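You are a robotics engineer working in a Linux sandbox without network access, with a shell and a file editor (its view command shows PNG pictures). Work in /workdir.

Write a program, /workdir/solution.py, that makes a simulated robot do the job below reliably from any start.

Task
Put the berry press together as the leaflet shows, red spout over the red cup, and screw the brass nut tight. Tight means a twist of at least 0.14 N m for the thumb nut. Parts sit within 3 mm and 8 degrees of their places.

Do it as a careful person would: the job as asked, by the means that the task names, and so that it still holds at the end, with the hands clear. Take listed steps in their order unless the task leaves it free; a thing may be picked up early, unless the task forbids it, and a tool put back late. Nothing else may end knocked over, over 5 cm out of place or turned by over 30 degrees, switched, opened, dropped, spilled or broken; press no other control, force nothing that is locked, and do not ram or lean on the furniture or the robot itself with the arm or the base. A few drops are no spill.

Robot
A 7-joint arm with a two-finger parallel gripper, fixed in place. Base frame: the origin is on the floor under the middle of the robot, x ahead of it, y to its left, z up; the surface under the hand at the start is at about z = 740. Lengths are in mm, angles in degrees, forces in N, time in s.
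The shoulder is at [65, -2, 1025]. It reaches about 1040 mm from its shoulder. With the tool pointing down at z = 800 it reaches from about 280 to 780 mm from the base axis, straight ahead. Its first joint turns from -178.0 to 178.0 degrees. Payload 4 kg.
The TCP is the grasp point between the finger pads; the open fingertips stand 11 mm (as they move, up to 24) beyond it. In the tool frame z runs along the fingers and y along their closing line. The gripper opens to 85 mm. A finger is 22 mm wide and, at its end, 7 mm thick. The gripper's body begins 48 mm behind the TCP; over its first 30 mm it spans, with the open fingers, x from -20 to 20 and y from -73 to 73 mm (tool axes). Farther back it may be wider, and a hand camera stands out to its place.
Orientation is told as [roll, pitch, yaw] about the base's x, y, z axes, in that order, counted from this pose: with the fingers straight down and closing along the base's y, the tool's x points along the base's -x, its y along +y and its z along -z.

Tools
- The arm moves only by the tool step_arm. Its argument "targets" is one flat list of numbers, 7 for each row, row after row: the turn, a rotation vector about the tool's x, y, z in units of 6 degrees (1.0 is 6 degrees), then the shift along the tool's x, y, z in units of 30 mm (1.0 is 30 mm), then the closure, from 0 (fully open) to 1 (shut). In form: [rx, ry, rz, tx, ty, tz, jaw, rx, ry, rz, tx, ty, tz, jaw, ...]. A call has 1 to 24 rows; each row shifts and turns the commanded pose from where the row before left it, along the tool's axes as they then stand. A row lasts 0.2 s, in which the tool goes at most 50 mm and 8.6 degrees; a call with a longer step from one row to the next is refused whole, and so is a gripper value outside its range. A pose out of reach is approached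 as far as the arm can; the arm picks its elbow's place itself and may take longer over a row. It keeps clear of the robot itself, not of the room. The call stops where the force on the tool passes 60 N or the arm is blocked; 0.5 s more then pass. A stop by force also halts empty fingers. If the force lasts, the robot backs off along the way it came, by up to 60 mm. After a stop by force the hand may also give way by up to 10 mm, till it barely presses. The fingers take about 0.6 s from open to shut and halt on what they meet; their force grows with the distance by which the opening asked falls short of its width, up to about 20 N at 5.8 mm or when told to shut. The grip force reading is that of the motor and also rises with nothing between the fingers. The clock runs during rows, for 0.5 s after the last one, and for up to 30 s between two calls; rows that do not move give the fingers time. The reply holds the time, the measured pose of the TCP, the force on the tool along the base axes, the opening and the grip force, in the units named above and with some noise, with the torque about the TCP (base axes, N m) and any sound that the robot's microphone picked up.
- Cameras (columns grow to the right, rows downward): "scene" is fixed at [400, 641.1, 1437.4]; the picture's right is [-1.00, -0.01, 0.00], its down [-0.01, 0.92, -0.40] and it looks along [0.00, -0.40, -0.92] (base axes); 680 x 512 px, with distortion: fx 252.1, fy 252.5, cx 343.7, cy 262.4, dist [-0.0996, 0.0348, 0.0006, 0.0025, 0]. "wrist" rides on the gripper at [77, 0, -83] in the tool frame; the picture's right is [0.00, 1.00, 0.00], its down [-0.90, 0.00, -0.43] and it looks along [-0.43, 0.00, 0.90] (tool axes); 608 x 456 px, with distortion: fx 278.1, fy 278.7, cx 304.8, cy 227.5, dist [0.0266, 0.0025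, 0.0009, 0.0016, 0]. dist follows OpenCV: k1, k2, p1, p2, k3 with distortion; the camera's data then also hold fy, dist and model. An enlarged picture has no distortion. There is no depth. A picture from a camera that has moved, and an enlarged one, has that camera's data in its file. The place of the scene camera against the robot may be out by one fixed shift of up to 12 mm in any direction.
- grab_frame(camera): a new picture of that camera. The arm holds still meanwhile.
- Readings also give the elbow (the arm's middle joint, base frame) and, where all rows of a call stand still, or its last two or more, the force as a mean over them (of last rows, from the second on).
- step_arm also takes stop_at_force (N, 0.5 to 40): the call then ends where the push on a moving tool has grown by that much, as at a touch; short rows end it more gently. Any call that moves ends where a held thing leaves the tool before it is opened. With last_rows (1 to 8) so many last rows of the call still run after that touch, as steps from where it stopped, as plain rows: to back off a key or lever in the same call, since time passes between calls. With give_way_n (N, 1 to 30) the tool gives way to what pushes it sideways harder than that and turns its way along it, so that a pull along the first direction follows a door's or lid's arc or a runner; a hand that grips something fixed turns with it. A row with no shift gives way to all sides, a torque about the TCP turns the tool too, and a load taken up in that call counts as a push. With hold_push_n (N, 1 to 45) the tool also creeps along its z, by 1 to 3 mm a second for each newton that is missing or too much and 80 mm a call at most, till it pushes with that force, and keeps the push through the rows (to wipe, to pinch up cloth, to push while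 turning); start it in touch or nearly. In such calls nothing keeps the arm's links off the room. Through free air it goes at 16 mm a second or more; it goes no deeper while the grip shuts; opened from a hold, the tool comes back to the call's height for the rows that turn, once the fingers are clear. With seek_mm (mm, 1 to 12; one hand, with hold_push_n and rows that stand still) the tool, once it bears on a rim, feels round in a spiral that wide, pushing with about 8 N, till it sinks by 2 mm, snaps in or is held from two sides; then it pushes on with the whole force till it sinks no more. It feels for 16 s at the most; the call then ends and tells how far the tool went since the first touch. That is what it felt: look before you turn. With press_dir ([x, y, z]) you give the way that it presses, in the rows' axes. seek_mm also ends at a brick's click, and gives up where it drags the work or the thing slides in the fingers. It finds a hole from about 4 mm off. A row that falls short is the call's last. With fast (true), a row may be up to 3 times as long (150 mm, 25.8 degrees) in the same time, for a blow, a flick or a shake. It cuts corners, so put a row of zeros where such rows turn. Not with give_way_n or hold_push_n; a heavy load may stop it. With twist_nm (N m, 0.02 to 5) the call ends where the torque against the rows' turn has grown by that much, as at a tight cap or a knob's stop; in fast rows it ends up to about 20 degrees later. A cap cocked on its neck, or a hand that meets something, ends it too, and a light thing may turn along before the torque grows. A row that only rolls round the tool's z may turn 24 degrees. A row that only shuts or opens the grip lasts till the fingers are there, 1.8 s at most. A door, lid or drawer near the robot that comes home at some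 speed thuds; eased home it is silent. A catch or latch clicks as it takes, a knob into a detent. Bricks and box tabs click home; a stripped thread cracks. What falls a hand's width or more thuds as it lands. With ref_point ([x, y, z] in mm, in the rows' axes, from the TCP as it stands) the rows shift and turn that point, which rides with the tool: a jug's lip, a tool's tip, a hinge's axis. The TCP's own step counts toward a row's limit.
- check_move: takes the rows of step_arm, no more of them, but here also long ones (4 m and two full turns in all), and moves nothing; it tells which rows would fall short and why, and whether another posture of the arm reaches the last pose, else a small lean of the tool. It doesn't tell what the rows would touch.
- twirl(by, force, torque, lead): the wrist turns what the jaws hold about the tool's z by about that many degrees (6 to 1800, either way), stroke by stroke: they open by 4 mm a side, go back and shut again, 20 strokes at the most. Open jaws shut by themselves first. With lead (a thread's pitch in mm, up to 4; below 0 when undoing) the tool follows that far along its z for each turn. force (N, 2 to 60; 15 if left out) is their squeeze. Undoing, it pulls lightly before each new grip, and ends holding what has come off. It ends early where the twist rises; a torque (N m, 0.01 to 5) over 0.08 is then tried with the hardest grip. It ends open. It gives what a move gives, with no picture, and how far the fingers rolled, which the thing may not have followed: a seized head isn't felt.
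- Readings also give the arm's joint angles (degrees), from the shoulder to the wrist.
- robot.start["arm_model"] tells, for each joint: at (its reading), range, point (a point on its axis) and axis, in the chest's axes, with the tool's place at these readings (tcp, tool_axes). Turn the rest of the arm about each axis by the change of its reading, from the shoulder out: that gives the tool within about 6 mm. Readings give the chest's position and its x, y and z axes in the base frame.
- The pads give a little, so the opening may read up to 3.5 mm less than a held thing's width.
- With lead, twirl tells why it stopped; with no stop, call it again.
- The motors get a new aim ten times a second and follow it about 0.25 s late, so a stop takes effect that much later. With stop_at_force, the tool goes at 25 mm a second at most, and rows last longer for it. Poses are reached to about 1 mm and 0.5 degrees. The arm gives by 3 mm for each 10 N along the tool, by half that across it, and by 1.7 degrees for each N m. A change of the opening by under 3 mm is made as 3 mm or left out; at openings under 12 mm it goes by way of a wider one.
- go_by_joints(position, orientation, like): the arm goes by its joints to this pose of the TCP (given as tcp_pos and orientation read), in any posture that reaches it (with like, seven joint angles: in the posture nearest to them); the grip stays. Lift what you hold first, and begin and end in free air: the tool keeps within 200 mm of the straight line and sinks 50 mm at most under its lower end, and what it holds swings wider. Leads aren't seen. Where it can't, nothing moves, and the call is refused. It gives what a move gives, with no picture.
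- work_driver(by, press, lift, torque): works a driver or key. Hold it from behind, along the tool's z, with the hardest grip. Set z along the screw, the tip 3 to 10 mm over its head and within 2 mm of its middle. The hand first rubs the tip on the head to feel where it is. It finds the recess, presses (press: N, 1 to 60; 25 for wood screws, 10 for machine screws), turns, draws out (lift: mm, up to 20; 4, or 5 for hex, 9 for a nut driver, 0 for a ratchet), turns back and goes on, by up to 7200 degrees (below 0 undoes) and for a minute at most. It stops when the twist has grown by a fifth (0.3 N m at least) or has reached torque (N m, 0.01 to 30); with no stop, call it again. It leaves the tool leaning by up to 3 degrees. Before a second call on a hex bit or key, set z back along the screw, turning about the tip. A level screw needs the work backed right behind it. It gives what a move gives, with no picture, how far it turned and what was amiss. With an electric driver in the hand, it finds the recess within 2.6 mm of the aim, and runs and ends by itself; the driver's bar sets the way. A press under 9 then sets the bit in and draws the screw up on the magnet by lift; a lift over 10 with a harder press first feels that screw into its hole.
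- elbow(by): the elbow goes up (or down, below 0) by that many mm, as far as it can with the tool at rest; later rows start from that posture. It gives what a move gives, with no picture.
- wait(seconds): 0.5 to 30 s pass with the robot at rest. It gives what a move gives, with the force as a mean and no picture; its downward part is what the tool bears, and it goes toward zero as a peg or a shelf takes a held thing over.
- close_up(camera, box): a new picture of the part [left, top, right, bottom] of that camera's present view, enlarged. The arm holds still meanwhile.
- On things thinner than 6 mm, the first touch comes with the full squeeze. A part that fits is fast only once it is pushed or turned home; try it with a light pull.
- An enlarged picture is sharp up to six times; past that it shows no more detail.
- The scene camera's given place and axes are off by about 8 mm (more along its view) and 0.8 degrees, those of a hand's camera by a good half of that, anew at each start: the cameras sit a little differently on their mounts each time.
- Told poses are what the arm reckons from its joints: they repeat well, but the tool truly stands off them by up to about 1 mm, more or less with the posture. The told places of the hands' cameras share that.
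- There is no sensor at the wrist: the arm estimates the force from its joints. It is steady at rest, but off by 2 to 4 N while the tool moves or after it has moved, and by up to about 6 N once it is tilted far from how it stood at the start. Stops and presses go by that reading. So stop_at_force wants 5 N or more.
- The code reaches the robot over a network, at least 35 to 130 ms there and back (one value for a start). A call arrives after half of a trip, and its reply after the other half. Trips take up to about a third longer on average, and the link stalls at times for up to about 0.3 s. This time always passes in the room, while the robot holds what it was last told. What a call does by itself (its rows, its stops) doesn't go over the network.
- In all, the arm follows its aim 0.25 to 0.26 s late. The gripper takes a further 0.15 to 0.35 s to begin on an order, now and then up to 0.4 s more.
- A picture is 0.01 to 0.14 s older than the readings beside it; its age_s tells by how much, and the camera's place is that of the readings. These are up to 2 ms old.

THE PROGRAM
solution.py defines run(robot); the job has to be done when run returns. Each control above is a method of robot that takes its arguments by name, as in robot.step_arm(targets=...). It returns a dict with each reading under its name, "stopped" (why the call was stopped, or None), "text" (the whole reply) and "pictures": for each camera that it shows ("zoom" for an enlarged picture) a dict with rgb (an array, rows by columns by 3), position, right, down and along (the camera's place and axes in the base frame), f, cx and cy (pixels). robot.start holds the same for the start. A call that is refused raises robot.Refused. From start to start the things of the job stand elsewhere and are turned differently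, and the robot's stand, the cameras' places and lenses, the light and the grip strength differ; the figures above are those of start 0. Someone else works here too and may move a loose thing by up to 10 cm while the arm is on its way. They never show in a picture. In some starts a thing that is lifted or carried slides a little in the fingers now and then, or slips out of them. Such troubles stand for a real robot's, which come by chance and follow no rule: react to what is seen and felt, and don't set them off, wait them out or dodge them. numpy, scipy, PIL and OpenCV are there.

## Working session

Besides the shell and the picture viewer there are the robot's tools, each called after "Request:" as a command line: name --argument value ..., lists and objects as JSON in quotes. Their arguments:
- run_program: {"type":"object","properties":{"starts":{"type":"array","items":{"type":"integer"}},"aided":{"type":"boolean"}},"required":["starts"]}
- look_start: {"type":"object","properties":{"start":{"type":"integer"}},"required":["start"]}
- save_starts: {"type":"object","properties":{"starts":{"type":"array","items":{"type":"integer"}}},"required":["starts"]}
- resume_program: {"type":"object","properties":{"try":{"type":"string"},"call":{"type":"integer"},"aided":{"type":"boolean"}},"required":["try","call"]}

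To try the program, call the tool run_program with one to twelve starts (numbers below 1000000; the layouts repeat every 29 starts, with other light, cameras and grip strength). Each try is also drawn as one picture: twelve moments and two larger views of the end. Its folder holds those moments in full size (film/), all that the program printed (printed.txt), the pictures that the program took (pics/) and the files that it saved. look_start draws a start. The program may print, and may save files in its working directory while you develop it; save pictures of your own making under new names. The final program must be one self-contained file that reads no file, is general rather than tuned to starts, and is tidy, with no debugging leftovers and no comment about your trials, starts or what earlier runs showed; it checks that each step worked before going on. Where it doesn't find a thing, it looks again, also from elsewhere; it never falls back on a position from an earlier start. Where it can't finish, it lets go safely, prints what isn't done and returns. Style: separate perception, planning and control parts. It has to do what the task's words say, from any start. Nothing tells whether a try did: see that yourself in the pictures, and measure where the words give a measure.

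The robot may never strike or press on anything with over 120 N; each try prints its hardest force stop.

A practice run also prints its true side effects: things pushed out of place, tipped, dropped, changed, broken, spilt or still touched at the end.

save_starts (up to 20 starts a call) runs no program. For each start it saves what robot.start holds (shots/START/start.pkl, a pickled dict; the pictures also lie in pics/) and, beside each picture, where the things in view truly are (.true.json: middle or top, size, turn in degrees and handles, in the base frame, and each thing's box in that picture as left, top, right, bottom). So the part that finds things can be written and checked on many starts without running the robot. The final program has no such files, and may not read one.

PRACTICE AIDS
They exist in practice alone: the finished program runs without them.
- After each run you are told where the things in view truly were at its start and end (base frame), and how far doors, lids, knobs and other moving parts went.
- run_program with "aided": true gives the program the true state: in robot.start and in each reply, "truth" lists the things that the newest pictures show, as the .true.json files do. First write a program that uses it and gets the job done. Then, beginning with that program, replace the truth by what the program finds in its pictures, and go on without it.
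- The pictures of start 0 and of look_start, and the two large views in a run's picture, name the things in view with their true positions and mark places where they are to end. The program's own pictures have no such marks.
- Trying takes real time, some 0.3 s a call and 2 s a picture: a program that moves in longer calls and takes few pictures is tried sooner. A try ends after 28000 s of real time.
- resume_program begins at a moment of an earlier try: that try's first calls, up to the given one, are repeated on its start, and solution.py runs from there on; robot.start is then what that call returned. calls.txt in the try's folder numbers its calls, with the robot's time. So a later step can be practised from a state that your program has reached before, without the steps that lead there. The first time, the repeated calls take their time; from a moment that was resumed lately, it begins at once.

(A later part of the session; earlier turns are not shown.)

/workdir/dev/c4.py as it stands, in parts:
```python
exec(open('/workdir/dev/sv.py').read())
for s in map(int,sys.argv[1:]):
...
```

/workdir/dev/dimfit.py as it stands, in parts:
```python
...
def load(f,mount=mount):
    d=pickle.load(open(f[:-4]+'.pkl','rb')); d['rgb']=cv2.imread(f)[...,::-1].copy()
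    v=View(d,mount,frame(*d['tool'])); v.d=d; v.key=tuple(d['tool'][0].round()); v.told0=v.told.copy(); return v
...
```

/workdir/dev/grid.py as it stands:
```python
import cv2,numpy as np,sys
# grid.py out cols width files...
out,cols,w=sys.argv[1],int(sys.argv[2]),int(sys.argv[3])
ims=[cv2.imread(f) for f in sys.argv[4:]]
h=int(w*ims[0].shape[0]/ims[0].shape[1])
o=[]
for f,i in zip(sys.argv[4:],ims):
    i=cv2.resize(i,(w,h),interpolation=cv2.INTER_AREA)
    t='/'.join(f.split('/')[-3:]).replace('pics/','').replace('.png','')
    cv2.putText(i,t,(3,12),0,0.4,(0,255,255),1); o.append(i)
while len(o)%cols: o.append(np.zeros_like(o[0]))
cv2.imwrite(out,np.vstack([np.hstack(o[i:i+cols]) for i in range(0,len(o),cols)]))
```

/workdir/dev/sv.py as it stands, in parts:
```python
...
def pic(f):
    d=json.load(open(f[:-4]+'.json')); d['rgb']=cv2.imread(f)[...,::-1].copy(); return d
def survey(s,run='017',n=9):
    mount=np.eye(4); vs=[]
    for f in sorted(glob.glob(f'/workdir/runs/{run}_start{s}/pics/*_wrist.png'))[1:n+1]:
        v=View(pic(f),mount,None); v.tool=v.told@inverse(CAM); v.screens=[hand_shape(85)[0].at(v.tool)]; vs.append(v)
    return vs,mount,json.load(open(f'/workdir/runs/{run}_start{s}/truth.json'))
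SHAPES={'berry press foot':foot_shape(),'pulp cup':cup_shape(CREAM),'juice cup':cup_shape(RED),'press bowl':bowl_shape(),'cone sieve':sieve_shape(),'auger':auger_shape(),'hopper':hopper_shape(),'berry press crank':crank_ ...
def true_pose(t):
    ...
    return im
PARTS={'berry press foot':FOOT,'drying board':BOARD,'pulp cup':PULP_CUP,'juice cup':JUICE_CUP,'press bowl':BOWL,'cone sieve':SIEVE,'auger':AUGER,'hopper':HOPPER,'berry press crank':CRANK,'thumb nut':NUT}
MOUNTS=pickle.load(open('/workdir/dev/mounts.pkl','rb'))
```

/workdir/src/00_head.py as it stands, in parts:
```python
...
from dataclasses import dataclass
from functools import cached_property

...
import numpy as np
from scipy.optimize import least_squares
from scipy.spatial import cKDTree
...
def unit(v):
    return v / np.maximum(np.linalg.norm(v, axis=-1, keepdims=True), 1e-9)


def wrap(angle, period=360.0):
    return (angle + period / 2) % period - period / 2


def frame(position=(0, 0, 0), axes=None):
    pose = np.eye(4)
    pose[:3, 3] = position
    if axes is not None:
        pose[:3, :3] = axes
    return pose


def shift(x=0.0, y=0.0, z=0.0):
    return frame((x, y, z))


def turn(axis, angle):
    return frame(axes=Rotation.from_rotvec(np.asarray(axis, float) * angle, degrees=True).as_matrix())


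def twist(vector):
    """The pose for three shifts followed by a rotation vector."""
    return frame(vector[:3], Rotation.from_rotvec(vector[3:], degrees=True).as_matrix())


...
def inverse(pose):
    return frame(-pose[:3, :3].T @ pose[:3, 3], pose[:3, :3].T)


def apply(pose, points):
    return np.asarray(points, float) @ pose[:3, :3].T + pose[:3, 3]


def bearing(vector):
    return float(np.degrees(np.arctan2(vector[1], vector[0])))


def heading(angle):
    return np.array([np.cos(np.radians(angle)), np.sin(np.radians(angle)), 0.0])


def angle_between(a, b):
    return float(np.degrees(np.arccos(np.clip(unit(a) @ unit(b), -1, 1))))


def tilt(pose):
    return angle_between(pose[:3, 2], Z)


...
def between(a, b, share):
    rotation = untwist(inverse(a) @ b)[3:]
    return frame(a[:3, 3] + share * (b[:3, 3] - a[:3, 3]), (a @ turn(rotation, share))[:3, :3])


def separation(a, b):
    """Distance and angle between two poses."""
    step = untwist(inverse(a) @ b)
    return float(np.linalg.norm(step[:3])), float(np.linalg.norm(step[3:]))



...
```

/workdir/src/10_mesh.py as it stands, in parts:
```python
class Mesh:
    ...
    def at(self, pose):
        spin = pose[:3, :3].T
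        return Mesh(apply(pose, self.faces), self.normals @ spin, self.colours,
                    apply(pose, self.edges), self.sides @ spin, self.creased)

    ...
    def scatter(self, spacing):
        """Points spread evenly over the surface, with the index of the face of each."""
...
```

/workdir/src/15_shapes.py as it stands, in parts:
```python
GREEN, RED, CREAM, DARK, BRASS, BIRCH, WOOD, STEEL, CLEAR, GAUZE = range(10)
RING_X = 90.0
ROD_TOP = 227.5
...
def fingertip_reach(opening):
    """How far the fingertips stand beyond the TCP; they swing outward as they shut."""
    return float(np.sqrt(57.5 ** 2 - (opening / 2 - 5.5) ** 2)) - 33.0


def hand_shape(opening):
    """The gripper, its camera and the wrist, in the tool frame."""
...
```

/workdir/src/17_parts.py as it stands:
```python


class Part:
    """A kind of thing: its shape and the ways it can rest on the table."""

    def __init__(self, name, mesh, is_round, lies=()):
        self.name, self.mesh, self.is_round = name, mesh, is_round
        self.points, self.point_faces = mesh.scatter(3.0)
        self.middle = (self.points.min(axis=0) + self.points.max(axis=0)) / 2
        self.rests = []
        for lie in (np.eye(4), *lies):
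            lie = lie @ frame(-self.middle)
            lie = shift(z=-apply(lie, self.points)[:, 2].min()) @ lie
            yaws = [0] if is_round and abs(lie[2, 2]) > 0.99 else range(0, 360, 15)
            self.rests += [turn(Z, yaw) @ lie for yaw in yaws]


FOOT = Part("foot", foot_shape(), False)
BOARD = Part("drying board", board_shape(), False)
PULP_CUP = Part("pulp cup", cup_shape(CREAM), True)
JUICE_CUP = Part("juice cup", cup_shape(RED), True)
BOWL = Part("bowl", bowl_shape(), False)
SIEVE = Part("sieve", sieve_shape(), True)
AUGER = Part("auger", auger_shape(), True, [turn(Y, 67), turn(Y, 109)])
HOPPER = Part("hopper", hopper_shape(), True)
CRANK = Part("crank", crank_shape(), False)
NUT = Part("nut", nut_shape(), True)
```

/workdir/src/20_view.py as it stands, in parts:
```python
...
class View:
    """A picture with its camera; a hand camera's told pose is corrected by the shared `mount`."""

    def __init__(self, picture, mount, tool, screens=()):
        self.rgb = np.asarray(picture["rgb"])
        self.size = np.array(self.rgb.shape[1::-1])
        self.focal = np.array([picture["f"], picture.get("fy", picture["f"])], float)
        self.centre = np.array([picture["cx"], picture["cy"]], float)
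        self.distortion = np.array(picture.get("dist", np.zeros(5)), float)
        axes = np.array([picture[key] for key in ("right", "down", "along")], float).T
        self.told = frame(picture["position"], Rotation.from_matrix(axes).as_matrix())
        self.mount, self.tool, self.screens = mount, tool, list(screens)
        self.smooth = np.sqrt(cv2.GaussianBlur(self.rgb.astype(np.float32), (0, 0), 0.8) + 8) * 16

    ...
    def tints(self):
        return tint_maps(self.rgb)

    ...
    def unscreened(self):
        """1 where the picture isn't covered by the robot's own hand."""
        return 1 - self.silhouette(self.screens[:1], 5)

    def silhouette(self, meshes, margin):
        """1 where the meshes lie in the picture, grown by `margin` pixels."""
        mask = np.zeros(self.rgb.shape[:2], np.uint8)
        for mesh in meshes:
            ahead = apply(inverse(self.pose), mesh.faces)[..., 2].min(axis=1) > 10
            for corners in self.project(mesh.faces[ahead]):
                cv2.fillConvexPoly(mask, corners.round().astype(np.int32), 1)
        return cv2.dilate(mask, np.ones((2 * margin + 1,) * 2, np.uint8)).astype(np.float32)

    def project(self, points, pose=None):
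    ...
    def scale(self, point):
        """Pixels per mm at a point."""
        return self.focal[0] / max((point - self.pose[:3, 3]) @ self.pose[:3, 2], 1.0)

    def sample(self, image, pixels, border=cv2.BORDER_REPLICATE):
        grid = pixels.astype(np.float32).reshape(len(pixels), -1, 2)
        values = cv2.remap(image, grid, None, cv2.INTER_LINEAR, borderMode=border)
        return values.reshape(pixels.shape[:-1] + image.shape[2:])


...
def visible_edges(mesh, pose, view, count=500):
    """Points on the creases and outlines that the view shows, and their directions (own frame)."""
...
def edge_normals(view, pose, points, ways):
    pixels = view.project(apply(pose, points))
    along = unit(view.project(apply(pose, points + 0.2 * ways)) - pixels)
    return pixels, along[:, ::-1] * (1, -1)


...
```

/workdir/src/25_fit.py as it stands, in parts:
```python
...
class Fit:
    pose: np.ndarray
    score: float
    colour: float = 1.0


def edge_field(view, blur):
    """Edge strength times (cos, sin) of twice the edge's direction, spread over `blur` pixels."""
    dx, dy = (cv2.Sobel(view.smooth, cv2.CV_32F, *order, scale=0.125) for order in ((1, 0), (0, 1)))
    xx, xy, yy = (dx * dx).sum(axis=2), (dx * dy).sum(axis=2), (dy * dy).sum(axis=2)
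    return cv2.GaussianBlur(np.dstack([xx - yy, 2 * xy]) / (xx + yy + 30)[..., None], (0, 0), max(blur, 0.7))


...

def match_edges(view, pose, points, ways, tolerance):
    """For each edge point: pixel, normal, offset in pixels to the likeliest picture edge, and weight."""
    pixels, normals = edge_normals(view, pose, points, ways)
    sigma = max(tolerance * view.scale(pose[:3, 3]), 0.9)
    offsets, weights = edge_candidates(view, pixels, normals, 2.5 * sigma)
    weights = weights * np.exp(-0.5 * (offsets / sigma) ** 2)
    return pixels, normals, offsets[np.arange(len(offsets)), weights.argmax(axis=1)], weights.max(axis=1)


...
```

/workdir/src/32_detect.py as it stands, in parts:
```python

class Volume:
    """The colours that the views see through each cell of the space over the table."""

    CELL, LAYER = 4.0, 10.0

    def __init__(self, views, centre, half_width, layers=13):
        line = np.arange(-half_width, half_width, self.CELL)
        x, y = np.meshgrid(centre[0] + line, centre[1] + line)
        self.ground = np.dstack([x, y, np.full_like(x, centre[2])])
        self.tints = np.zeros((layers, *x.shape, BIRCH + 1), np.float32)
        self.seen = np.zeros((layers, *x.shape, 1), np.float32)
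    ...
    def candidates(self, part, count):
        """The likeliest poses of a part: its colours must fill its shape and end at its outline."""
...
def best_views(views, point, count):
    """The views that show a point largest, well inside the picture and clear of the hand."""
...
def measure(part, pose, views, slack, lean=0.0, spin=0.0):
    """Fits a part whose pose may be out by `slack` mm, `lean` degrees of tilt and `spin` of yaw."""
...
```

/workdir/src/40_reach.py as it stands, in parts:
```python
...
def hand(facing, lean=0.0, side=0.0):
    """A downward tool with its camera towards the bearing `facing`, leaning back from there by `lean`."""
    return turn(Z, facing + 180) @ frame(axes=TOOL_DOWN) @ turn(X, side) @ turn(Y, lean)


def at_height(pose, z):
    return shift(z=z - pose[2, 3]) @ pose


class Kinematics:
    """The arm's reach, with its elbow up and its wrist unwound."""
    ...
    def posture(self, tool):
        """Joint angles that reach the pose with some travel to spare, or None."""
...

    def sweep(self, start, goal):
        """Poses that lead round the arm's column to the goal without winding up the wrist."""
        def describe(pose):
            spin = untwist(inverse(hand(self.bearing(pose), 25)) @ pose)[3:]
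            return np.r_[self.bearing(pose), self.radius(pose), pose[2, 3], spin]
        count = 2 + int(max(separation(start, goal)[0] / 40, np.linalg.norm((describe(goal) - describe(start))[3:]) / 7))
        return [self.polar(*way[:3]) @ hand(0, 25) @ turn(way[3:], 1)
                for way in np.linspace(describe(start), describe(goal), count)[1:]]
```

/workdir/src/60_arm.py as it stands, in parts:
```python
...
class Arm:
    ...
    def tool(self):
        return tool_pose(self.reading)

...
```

```bash
cd /workdir; python3 - <<'EOF'
s=open('src/25_fit.py').read()
s=s.replace('''    colour: float = 1.0
''','''    colour: float = 1.0

    @property
    def quality(self):
        return self.score * self.colour ** 0.25
''')
open('src/25_fit.py','w').write(s)
s=open('src/32_detect.py').read()
s+='''

def detect(part, volume, views):
    """Fits at the places where the part may be, the best first."""
    fits = []
    for pose in volume.candidates(part, 6):
        near = best_views(views, apply(pose, part.middle), 4)
        if near:
            fits.append(measure(part, pose, near, (3, 3, 2 if part is FOOT else 6), spin=6))
        if fits and fits[-1].quality > 0.82:
            break
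    return sorted(fits, key=lambda fit: -fit.quality)


def carve(views, known, centre, half_width):
    """Points on whatever else stands on the table: where hardly any view sees the top or a known mesh."""
    line, heights = np.arange(-half_width, half_width, 6.0), np.arange(6, 290, 8.0)
    cells = np.stack(np.meshgrid(heights, line, line, indexing="ij")[::-1], axis=-1) + centre
    votes = 0
    for view in views:
        bare = np.maximum(view.tints[..., WOOD], view.silhouette(known, 3))
        image = np.dstack([1 - bare, np.ones_like(bare)]) * view.unscreened[..., None]
        votes += view.sample(image, view.project(cells), cv2.BORDER_CONSTANT)
    solid = (votes[..., 1] > 1.5) & (votes[..., 0] > 0.8 * votes[..., 1])
    solid = ndimage.binary_opening(solid, np.ones((2, 2, 2)))
    solid = ndimage.binary_propagation(solid & (cells[..., 2] < centre[2] + 25), mask=solid)
    return cells[solid & ~ndimage.binary_erosion(solid)]
'''
open('src/32_detect.py','w').write(s)
s=open('src/00_head.py').read()
s=s.replace("from scipy.optimize","from scipy import ndimage\nfrom scipy.optimize")
open('src/00_head.py','w').write(s)
EOF
cat > dev/c5.py <<'EOF'
exec(open('/workdir/dev/sv.py').read())
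for s in map(int,sys.argv[1:]):
    vs,mount,T=survey(s); mount[:]=MOUNTS[s]; t=time.time()
    c=np.array(T['berry press foot']['centre']); c[2]=740; c[:2]-=unit(c[:2])*80
    V=Volume(vs,c,520); W={p.name:detect(p,V,vs) for p in PARTS.values()}; t1=time.time()-t
    P=carve(vs,[p.mesh.at(W[p.name][0].pose) for p in PARTS.values()],c,520)
    print(s,round(t1),round(time.time()-t),len(P),[f'{w[0].quality:.2f}' for w in W.values()],[round(wrap(bearing(W[PARTS[n].name][0].pose[:3,0])-T[n]['yaw'])) for n in ('berry press foot','drying board') if n in T])
    pickle.dump(({k:f[0].pose for k,f in W.items()},P),open(f'/workdir/dev/world{s}.pkl','wb'))
    im=np.zeros((174,174),np.uint8); ij=((P[:,:2]-c[:2]+520)/6).round().astype(int); np.maximum.at(im,(173-ij[:,1],ij[:,0]),(P[:,2]-740).clip(0,255).astype(np.uint8))
    col=cv2.applyColorMap(im,cv2.COLORMAP_JET); col[im==0]=255; col=cv2.resize(col,(435,435),interpolation=0)
    for p in PARTS.values():
        q=((apply(W[p.name][0].pose,p.points)[:,:2]-c[:2]+523)/2.4).astype(int).clip(0,434); col[434-q[:,1],q[:,0]]=(90,90,90)
    cv2.putText(col,str(s),(5,430),0,.6,(0,0,0)); cv2.imwrite(f'/workdir/view/m{s:02d}.png',col)
EOF
python3 dev/c5.py 0 1 2 3 4 5 & python3 dev/c5.py 6 7 8 9 11 12; wait; python3 dev/grid.py view/g.png 4 435 view/m??.png
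```

```text
0 29 30 15712 ['0.84', '0.66', '0.78', '0.79', '0.66', '0.78', '0.68', '0.77', '0.83', '0.90'] [0, -180]
1 33 34 16632 ['0.79', '0.76', '0.85', '0.78', '0.64', '0.83', '0.66', '0.76', '0.83', '0.88'] [0, 179]
2 35 36 21407 ['0.76', '0.84', '0.79', '0.76', '0.63', '0.87', '0.76', '0.78', '0.78', '0.87'] [0, 180]
3 39 40 21334 ['0.74', '0.79', '0.81', '0.68', '0.60', '0.80', '0.61', '0.73', '0.82', '0.65'] [0, 180]
4 40 42 16033 ['0.76', '0.78', '0.80', '0.78', '0.58', '0.81', '0.63', '0.71', '0.81', '0.60'] [0, -180]
5 29 30 17099 ['0.80', '0.79', '0.83', '0.80', '0.68', '0.88', '0.73', '0.74', '0.84', '0.90'] [0, -180]
6 38 39 17491 ['0.67', '0.73', '0.74', '0.74', '0.61', '0.81', '0.64', '0.72', '0.79', '0.72'] [0, -180]
7 34 34 17021 ['0.74', '0.88', '0.83', '0.81', '0.65', '0.76', '0.66', '0.81', '0.83', '0.91'] [0, 179]
8 34 35 14988 ['0.78', '0.81', '0.81', '0.77', '0.64', '0.87', '0.77', '0.74', '0.82', '0.86'] [0, 179]
9 36 37 20520 ['0.76', '0.55', '0.79', '0.81', '0.62', '0.78', '0.64', '0.81', '0.83', '0.91'] [0, 90]
11 31 32 18443 ['0.81', '0.82', '0.81', '0.77', '0.57', '0.85', '0.71', '0.74', '0.79', '0.83'] [0, 180]
12 36 37 18981 ['0.73', '0.80', '0.77', '0.74', '0.59', '0.76', '0.63', '0.79', '0.81', '0.83'] [0, 180]
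```

View /workdir/view/g.png

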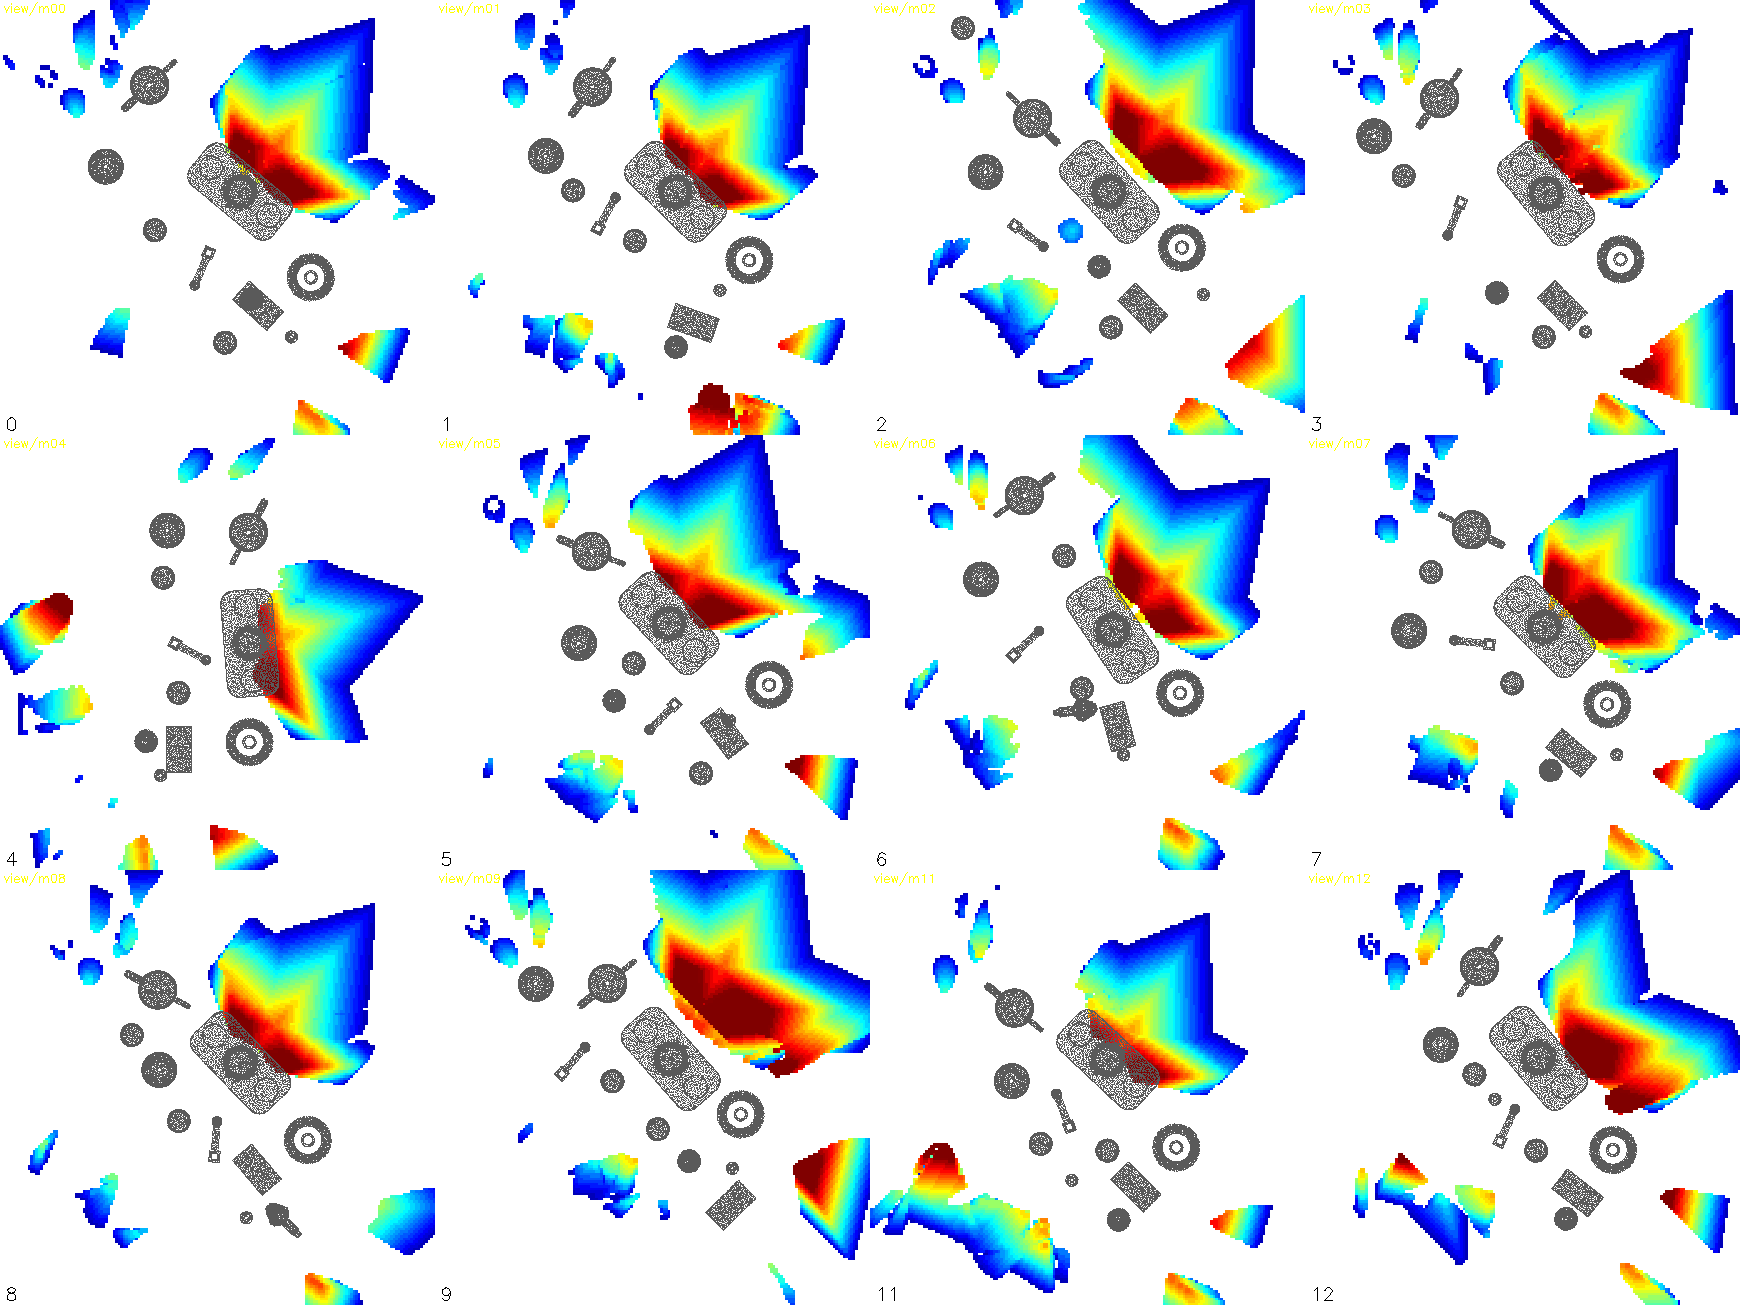

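```bash
cd /workdir
python3 - <<'EOF'
s=open('src/32_detect.py').read()
s=s.replace('''        if near:
            fits.append(measure(part, pose, near, (3, 3, 2 if part is FOOT else 6), spin=6))
        if fits and fits[-1].quality > 0.82:
            break
''','''        if near:
            fit = measure(part, pose, near, (3, 3, 6), spin=6)
            fit.score *= 1 - 0.08 * (min(len(views), 4) - len(near))
            fits.append(fit)
''')
s=s.replace('''    solid = (votes[..., 1] > 1.5) & (votes[..., 0] > 0.8 * votes[..., 1])
    solid = ndimage.binary_opening(solid, np.ones((2, 2, 2)))
    solid = ndimage.binary_propagation(solid & (cells[..., 2] < centre[2] + 25), mask=solid)
''','''    possible = votes[..., 0] >= 0.75 * votes[..., 1]
    solid = ndimage.binary_opening(possible & (votes[..., 1] > 1.5), np.ones((2, 2, 2)))
    solid = ndimage.binary_propagation(solid & (heights < 25)[:, None, None], mask=solid)
    solid = ndimage.binary_propagation(solid, np.ones((3, 1, 1)), mask=possible)
''')
s+='''

def orientations(part, pose):
    """Poses about the same middle for all the ways in which the part might lie or lean."""
    spins = part.rests if not part.is_round else [np.eye(4), turn(Y, 180)] + [
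        turn(Z, yaw) @ turn(Y, slope) for slope in (25, 45, 67, 90, 112) for yaw in range(0, 360, 30)]
    return [frame(apply(pose, part.middle), spin[:3, :3]) @ frame(-part.middle) for spin in spins]


def identify(part, pose, views):
    """Fits a part that is near `pose` but may be turned in any way."""
    fit = measure(part, pose, views, 4, lean=4, spin=5)
    if fit.quality < SURE:
        guesses = sorted(orientations(part, pose), key=lambda guess: -glance(part.mesh, guess, views))
        fits = [measure(part, guess, views, 3, lean=8, spin=8) for guess in guesses[:5]]
        fit = max([fit] + fits, key=lambda fit: fit.quality)
        fit = max(fit, measure(part, fit.pose, views, 1.5, lean=3, spin=3), key=lambda fit: fit.quality)
    return fit
'''
s=s.replace('''

class Volume:''','''

SURE, LIKELY = 0.72, 0.5


class Volume:''',1)
open('src/32_detect.py','w').write(s)

s=open('src/25_fit.py').read()
old=s[s.index('def edge_field'):s.index('def match_edges')]
new='''def edge_merits(mesh, pose, views, anchor):
    """A function that rates steps (shifts and turns in the frame `anchor`) by the edges they land on."""
    tracks = []
    for view in views:
        points, ways = visible_edges(mesh, pose, view, 260)
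        if len(points):
            normals = edge_normals(view, pose, points, ways)[1]
            double = np.c_[normals[:, 0] ** 2 - normals[:, 1] ** 2, 2 * normals[:, 0] * normals[:, 1]]
            tracks.append((view, apply(inverse(anchor) @ pose, points), double))

    def merits(steps, blur):
        spins = Rotation.from_rotvec(steps[:, 3:], degrees=True).as_matrix()
        merit = np.zeros(len(steps))
        for view, points, double in tracks:
            pixels = view.project(apply(anchor, points @ spins.transpose(0, 2, 1) + steps[:, None, :3]))
            response = view.sample(view.edge_field(blur * view.scale(anchor[:3, 3])), pixels)
            merit += np.sum(response * double, axis=(1, 2)) / max(len(points), 100)
        return merit
    return merits


def glance(mesh, pose, views):
    """A quick rating of a pose that may be a few mm out."""
    steps = np.random.default_rng(1).normal(size=(400, 6)) * (2.5, 2.5, 2.5, 0, 0, 0)
    return edge_merits(mesh, pose, views, frame(apply(pose, mesh.faces).mean(axis=(0, 1))))(steps, 1.0).max()


def search_poses(mesh, pose, views, anchor, spread):
    """A few distinct poses that lay the mesh's edges on the pictures' edges.

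    The pose is varied in the frame `anchor`, by about `spread` (three shifts, three turns)."""
    rng, merits = np.random.default_rng(1), edge_merits(mesh, pose, views, anchor)
    leaders, width = np.zeros((1, 6)), spread
    for blur in max(spread[:3].max(), 1.5) * np.array([0.45, 0.3, 0.18, 0.1]):
        steps = np.vstack([leaders, leaders[rng.integers(len(leaders), size=800)] + rng.normal(size=(800, 6)) * width])
        leaders, width = steps[np.argsort(-merits(steps, blur))[:25]], width * 0.45
    distinct = []
    for step in leaders:
        if len(distinct) < 2 and all(np.max(np.abs(step - other) / (spread + 1e-6)) > 0.3 for other in distinct):
            distinct.append(step)
    return [anchor @ twist(step) @ inverse(anchor) @ pose for step in distinct]


'''
s=s.replace(old,new)
open('src/25_fit.py','w').write(s)

s=open('src/20_view.py').read()
s=s.replace('''        self.mount, self.tool, self.screens = mount, tool, list(screens)
''','''        self.mount, self.screens, self.edge_fields = mount, list(screens), {}
''').replace("def __init__(self, picture, mount, tool, screens=()):","def __init__(self, picture, mount, screens=()):")
s=s.replace('''is corrected by the shared `mount`."""''','''is corrected by the shared `mount`.

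    `screens` are meshes that may hide what is looked for, the robot's own hand first."""''')
s=s.replace('''    def silhouette(self''','''    def edge_field(self, blur):
        """Edge strength times (cos, sin) of twice the edge's direction, spread over about `blur` pixels."""
        level = round(2 * np.log2(max(blur, 0.7)))
        if level not in self.edge_fields:
            dx, dy = (cv2.Sobel(self.smooth, cv2.CV_32F, *order, scale=0.125) for order in ((1, 0), (0, 1)))
            xx, xy, yy = (dx * dx).sum(axis=2), (dx * dy).sum(axis=2), (dy * dy).sum(axis=2)
            field = np.dstack([xx - yy, 2 * xy]) / (xx + yy + 30)[..., None]
            self.edge_fields[level] = cv2.GaussianBlur(field, (0, 0), 2 ** (level / 2))
        return self.edge_fields[level]

    def silhouette(self''')
open('src/20_view.py','w').write(s)
s=open('dev/sv.py').read()
s=s.replace("View(pic(f),mount,None)","View(pic(f),mount)")
open('dev/sv.py','w').write(s)
s=open('src/00_head.py').read()
s=s.replace("from functools import cached_property","from functools import cache, cached_property")
open('src/00_head.py','w').write(s)
s=open('src/40_reach.py').read()
s=s.replace('''    def sweep(self''','''    def overhead(self, pose, z):
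        """The pose at the height z, drawn in towards the arm's column as far as reach demands."""
        for pull in range(0, 300, 25):
            raised = frame(-pull * heading(self.bearing(pose))) @ at_height(pose, z)
            if self.posture(raised) is not None:
                return raised
        return None

    def sweep(self''')
open('src/40_reach.py','w').write(s)
EOF
cat > src/42_plan.py <<'EOF'


TRAVEL_HEIGHT = 320.0
BACK_OFF = 70.0


class World:
    """Where the things stand; `clutter` holds points on the unknown ones."""

    def __init__(self):
        self.table = 740.0
        self.poses, self.clutter, self.vacated = {}, np.zeros((0, 3)), []

    def meshes(self, without=None):
        return [part.mesh.at(pose) for part, pose in self.poses.items() if part is not without]

    def space(self, without, with_clutter=True):
        clouds = [apply(pose, part.points) for part, pose in self.poses.items() if part is not without]
        return Space(np.vstack(clouds + [self.clutter] * with_clutter), self.table)

    def over_rod(self, pose):
        return np.linalg.norm((pose - self.poses[FOOT])[:2, 3]) < 12


class Space:
    """Measures how far points are from the table and from a cloud of obstacles."""

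    AMPLE = 14.0

    def __init__(self, cloud, table):
        self.tree, self.table, self.ceiling = cKDTree(cloud), table, cloud[:, 2].max() + self.AMPLE

    def clearance(self, points):
        distances = self.tree.query(points[points[:, 2] < self.ceiling], distance_upper_bound=self.AMPLE)[0]
        return min(distances.min(initial=self.AMPLE), 2.5 * (points[:, 2].min() - self.table))


@cache
def hand_points(opening):
    gripper, camera = hand_shape(opening)
    fine, coarse = gripper.scatter(3.5)[0], (gripper + camera).scatter(9.0)[0]
    return np.vstack([fine[fine[:, 2] > -25], coarse[coarse[:, 2] <= -25]])


@dataclass(eq=False)
class Grip:
    """The tool's pose in the part's frame, the width it holds, and how far the jaws open on each side."""
    tool: np.ndarray
    width: float
    play: float
    cost: float
    yaws: range


def grips(points, width, depth, leans, plays=(10,), side=0, yaws=range(0, 360, 15)):
    """Grips whose fingertips go `depth` past a point; the first lean and play are preferred."""
    return [Grip(frame(point) @ hand(0, lean, -side * np.sign(point[1])) @ shift(z=depth - fingertip_reach(width)),
                 width, play, abs(lean - leans[0]) / 10 + (plays[0] - play) / 2, yaws)
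            for point in points for lean in leans for play in plays]


CUP_GRIPS = grips([(0, 0, 46)], 55.5, 10, (20, 5, 35, 50, 70, 90), (10, 5))
GRIPS = {
    PULP_CUP: CUP_GRIPS,
    JUICE_CUP: CUP_GRIPS,
    BOWL: grips([(0, 44.8, 56), (0, -44.8, 56)], 4, 8, (40, 30, 50, 60)),
    SIEVE: grips([(0, 40.6, 59.5), (0, -40.6, 59.5)], 4, 8, (40, 30, 50, 60), (9,)),
    AUGER: grips([(0, 0, 80)], 22, 9, (25, 10, 40, 55, 70, 82, 95, -20, -45), (12, 6)),
    HOPPER: grips([(0, 55, 30.6), (0, -55, 30.6)], 4, 17, (0, 15, -15, 30), (9,), side=37),
    CRANK: grips([(0, 0, 10)], 26, 6, (0, 10, 20, -10, -20), (10, 5), yaws=range(0, 360, 180))
    + grips([(0, 0, 12)], 26, 3.5, (0, 10, 20, -10, -20), (10, 5), yaws=range(90, 360, 180)),
    NUT: grips([(0, 0, 11.5)], 29, 6, (8, 0, 18, 30, 45, 60, -15, -30, -45), (10, 5)),
}


@dataclass(eq=False)
class Seat:
    """A place to put a part; `entry` is how far above it the way down begins."""
    pose: np.ndarray
    entry: float
    cost: float = 0.0


@dataclass(eq=False)
class Plan:
    """A way to move a part: `held` is its pose in the tool's frame, `drop` its height at release."""
    cost: float
    grip: Grip
    held: np.ndarray
    seat: Seat
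    drop: float


class Planner:
    """Chooses a grip that suits both the place where a part is and the place where it goes."""

    def __init__(self, reach, world, part, with_clutter):
        self.reach, self.world, self.part = reach, world, part
        self.space = world.space(part, with_clutter)
        self.own_space = Space(part.points, -np.inf)
        self.known = {}

    def awkwardness(self, tool):
        """A cheap estimate of how strained a pose is; infinite where it is out of the question."""
        turned = angle_between(-tool[:3, 0] * (1, 1, 0) - 0.5 * tool[:3, 2] * (1, 1, 0), heading(self.reach.bearing(tool)))
        wrist = np.linalg.norm(apply(tool, (0, 0, -310)) - self.reach.points[1])
        if tool[2, 2] > 0.15 or not 300 < wrist < 732:
            return np.inf
        return 2 * (turned / 90) ** 2 + max(wrist - 690, 0) / 12

    def hazard(self, tool, grip, play, rise):
        """The cost of coming to the tool pose with open jaws and of rising from it with shut ones."""
        key = (grip.width, play, round(rise), *tool[:3].round(1).ravel())
        if key not in self.known:
            self.known[key] = self.weigh_hazard(tool, grip, play, rise)
        return self.known[key]

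    def weigh_hazard(self, tool, grip, play, rise):
        opened, shut = hand_points(grip.width + 2 * play), hand_points(grip.width)
        gap = min(self.space.clearance(apply(tool, points)) for points in (opened, shut))
        back = tool @ shift(z=-BACK_OFF)
        if gap < 3 or any(self.reach.posture(pose) is None for pose in (tool, back, shift(z=rise + 8) @ tool)):
            return np.inf
        above = self.reach.overhead(back, self.world.table + TRAVEL_HEIGHT)
        if above is None:
            return np.inf
        way_in = [between(tool, back, share) for share in (0.2, 0.4, 0.7, 1)] + [between(back, above, k / 6) for k in range(1, 6)]
        gap = min([gap] + [self.space.clearance(apply(pose, opened)) for pose in way_in]
                  + [self.space.clearance(apply(shift(z=z) @ tool, shut)) for z in np.arange(12, rise, 20)])
        return np.inf if gap < 3 else max(11 - gap, 0) ** 2 / 8

    def options(self, pose, seats):
        """Every grip with every seat, the least awkward first."""
        found = []
        for grip in GRIPS[self.part]:
            holds = {yaw: turn(Z, yaw) @ grip.tool for yaw in grip.yaws}
            holds = {yaw: tool for yaw, tool in holds.items()
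                     if self.own_space.clearance(apply(tool, hand_points(grip.width + 2 * grip.play))) > 2}
            takes = {yaw: self.awkwardness(pose @ tool) for yaw, tool in holds.items()}
            for seat in seats:
                puts = {yaw: self.awkwardness(seat.pose @ tool) for yaw, tool in holds.items()}
                free = self.part.is_round and tilt(seat.pose) < 1
                for take, put in itertools.product(holds, holds) if free else zip(holds, holds):
                    found.append((grip.cost + seat.cost + takes[take] + puts[put], grip, take, put, seat))
        return sorted((option for option in found if option[0] < np.inf), key=lambda option: option[0])

    def transfer(self, pose, seats, failed=()):
        """The best plan from the pose to one of the seats, unlike the `failed` holds; None if there is none."""
        best = None
        for cost, grip, take, put, seat in self.options(pose, seats):
            if best and cost >= best.cost:
                break
            held = inverse(turn(Z, take) @ grip.tool)
            cost += sum(4 for other in failed if separation(pose @ inverse(held), other)[1] < 25)
            cost += self.hazard(pose @ inverse(held), grip, grip.play, 50)
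            seat = Seat(seat.pose @ turn(Z, put - take), seat.entry, seat.cost)
            for drop in (0, 4, 8, 14):
                if cost + drop / 3 < (best.cost if best else np.inf):
                    total = cost + drop / 3 + self.hazard(shift(z=drop) @ seat.pose @ inverse(held), grip, 6, seat.entry - drop)
                    if total < (best.cost if best else np.inf):
                        best = Plan(total, grip, held, seat, drop)
        return best
EOF
cat > src/44_seats.py <<'EOF'


PLACES = {PULP_CUP: (-RING_X, 0, 16), JUICE_CUP: (RING_X, 0, 16), BOWL: (0, 0, 84), SIEVE: (0, 0, 100),
          AUGER: (0, 0, 104), HOPPER: (0, 0, 161), CRANK: (0, 0, 198), NUT: (0, 0, 222)}
KEY_HEIGHT = 6.0


def place_of(world, part):
    return world.poses[FOOT] @ frame(PLACES[part])


def seats_for(world, part):
    """Where the part may be put next. The bowl may first rest on the key, to be turned home from there."""
    place = place_of(world, part)
    if part in CUPS:
        return [Seat(place, 20)]
    entry = 10 if world.over_rod(world.poses[part]) else ROD_TOP + 10 - PLACES[part][2]
    if part is BOWL:
        return [Seat(place, entry)] + [Seat(place @ shift(z=KEY_HEIGHT) @ turn(Z, yaw), entry - KEY_HEIGHT, 6 + abs(yaw) / 15)
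                                       for yaw in (-135, -90, -45, 45, 90, 135)]
    if part is CRANK:
        square = wrap(bearing((inverse(place) @ world.poses[AUGER])[:3, 0]), 90)
        return [Seat(place @ turn(Z, square + yaw), entry, abs(wrap(square + yaw)) / 60) for yaw in range(0, 360, 90)]
    return [Seat(place, entry)]
EOF
echo 'CUPS = (PULP_CUP, JUICE_CUP)' >> src/17_parts.py
cat > dev/p1.py <<'EOF'
exec(open('/workdir/dev/sv.py').read())
for s in map(int,sys.argv[1:]):
    W,C=pickle.load(open(f'/workdir/dev/world{s}.pkl','rb')); K=Kinematics(pickle.load(open(f'/workdir/shots/{s}/start.pkl','rb')))
    w=World(); w.poses={p:W[p.name] for p in PARTS.values()}; L=apply(inverse(w.poses[FOOT]),C); w.clutter=C[(np.abs(L[:,0])>160)|(np.abs(L[:,1])>90)]; o=[]; t0=time.time()
    for p in PLACES:
        t=time.time(); pl=Planner(K,w,p,True).transfer(w.poses[p],seats_for(w,p))
        if pl is None: o.append(f'{p.name[:5]} NONE({time.time()-t:.0f}s)'); w.poses[p]=place_of(w,p); continue
        f=lambda T:f"{wrap(bearing(-T[:3,0])-K.bearing(T)):.0f}/{180-tilt(T):.0f}"
        o.append(f"{p.name[:5]} c{pl.cost:.0f} {f(w.poses[p]@inverse(pl.held))}>{f(pl.seat.pose@inverse(pl.held))}"+(f" d{pl.drop}" if pl.drop else '')+(f" S{pl.seat.cost:.0f}" if pl.seat.cost>.7 else '')+(' n' if pl.grip.play<7 else ''))
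        w.poses[p]=pl.seat.pose if p is not BOWL else place_of(w,p)
    print(s,round(time.time()-t0),' | '.join(o),flush=True)
EOF
timeout 550 python3 dev/p1.py 0 1 2 3 4 5 & timeout 550 python3 dev/p1.py 6 7 8 9 11 12; wait
```

```text
6 7 pulp  c4 103/20>71/20 | juice c2 51/20>-62/20 | bowl c17 -114/40>-84/40 S12 | sieve c7 -59/40>-85/40 d14 | auger c7 -14/29>93/55 | hoppe c5 88/40>-7/40 | crank c5 72/0>-26/0 | nut c10 89/0>-26/0
0 8 pulp  c3 -36/20>94/20 | juice c2 35/5>-40/5 | bowl c11 149/30>86/30 | sieve c8 65/40>86/40 d14 | auger c5 42/25>-107/25 | hoppe c7 123/37>70/37 | crank c15 106/10>177/10 | nut c5 -34/8>-123/8
7 5 pulp  c2 -36/5>28/5 | juice c2 -37/5>-46/5 | bowl c15 135/40>-82/40 S9 | sieve c7 -50/40>-83/40 d14 | auger c5 51/25>95/25 | hoppe c2 -5/40>2/40 | crank c7 21/10>-69/10 S2 | nut c2 -36/0>36/0
1 5 pulp  c3 33/20>106/20 | juice c2 37/20>-88/20 | bowl c10 -144/40>140/40 | sieve c9 -79/40>-96/40 d14 | auger c5 38/25>-111/25 | hoppe c7 121/37>83/37 | crank c14 -91/10>-171/10 | nut c4 -30/15>-21/15
8 6 pulp  c4 -59/20>105/20 | juice c2 -39/20>-89/20 | bowl c5 -100/40>-97/40 | sieve c8 67/40>98/40 d14 | auger NONE(0s) | hoppe c5 -4/40>-91/40 | crank c12 -43/10>173/10 | nut c9 -34/8>-142/8
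2 6 pulp  c11 134/50>84/50 | juice c1 52/20>-33/20 | bowl c5 -107/40>92/40 | sieve c7 46/40>76/40 d14 | auger c4 -42/25>78/25 | hoppe c2 -7/40>-0/40 | crank c11 70/0>78/0 d4 | nut c3 -37/0>-27/0
9 5 pulp  c1 44/20>-42/20 | juice c1 49/20>30/20 | bowl c8 135/40>-112/40 | sieve c8 83/40>82/40 d14 | auger c4 50/25>68/25 | hoppe c2 -13/40>-9/40 | crank c6 48/0>69/0 S2 | nut c3 46/0>-36/0
3 5 pulp  c2 -37/20>87/20 | juice c2 40/20>-77/20 | bowl c10 -130/40>151/40 | sieve c8 -73/40>-84/40 d14 | auger c5 49/25>-100/25 | hoppe c5 100/40>-6/40 | crank c9 -88/0>79/0 S2 | nut c3 -48/15>-26/15
11 6 pulp  c5 -45/20>117/20 | juice c3 44/20>-108/20 | bowl c6 -118/40>-100/40 | sieve c8 58/40>110/40 d14 | auger c7 -42/25>-130/25 | hoppe c7 -129/37>-69/37 | crank c9 -35/20>-26/20 S3 | nut NONE(1s)
4 6 pulp  c4 -37/20>116/20 | juice c4 36/20>-94/20 | bowl c8 -155/40>-102/40 | sieve c9 -88/40>-102/40 d14 | auger c7 -40/25>-131/25 | hoppe c7 -120/37>-70/37 | crank c16 40/10>-177/10 S3 | nut NONE(1s)
12 8 pulp  c3 -33/20>102/20 | juice c2 34/5>42/5 | bowl c9 165/40>-101/40 | sieve c8 -70/40>-84/40 d14 | auger c5 -47/25>-100/25 | hoppe c6 8/40>88/40 | crank c11 89/20>-86/20 S1 | nut NONE(2s)
5 8 pulp  c3 36/20>106/20 | juice c2 41/20>-74/20 | bowl c7 -104/40>-113/40 | sieve c8 64/40>98/40 d14 | auger c5 -40/25>-112/25 | hoppe c7 -118/37>-81/37 | crank c8 -99/10>-52/10 | nut c9 34/8>113/8
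```

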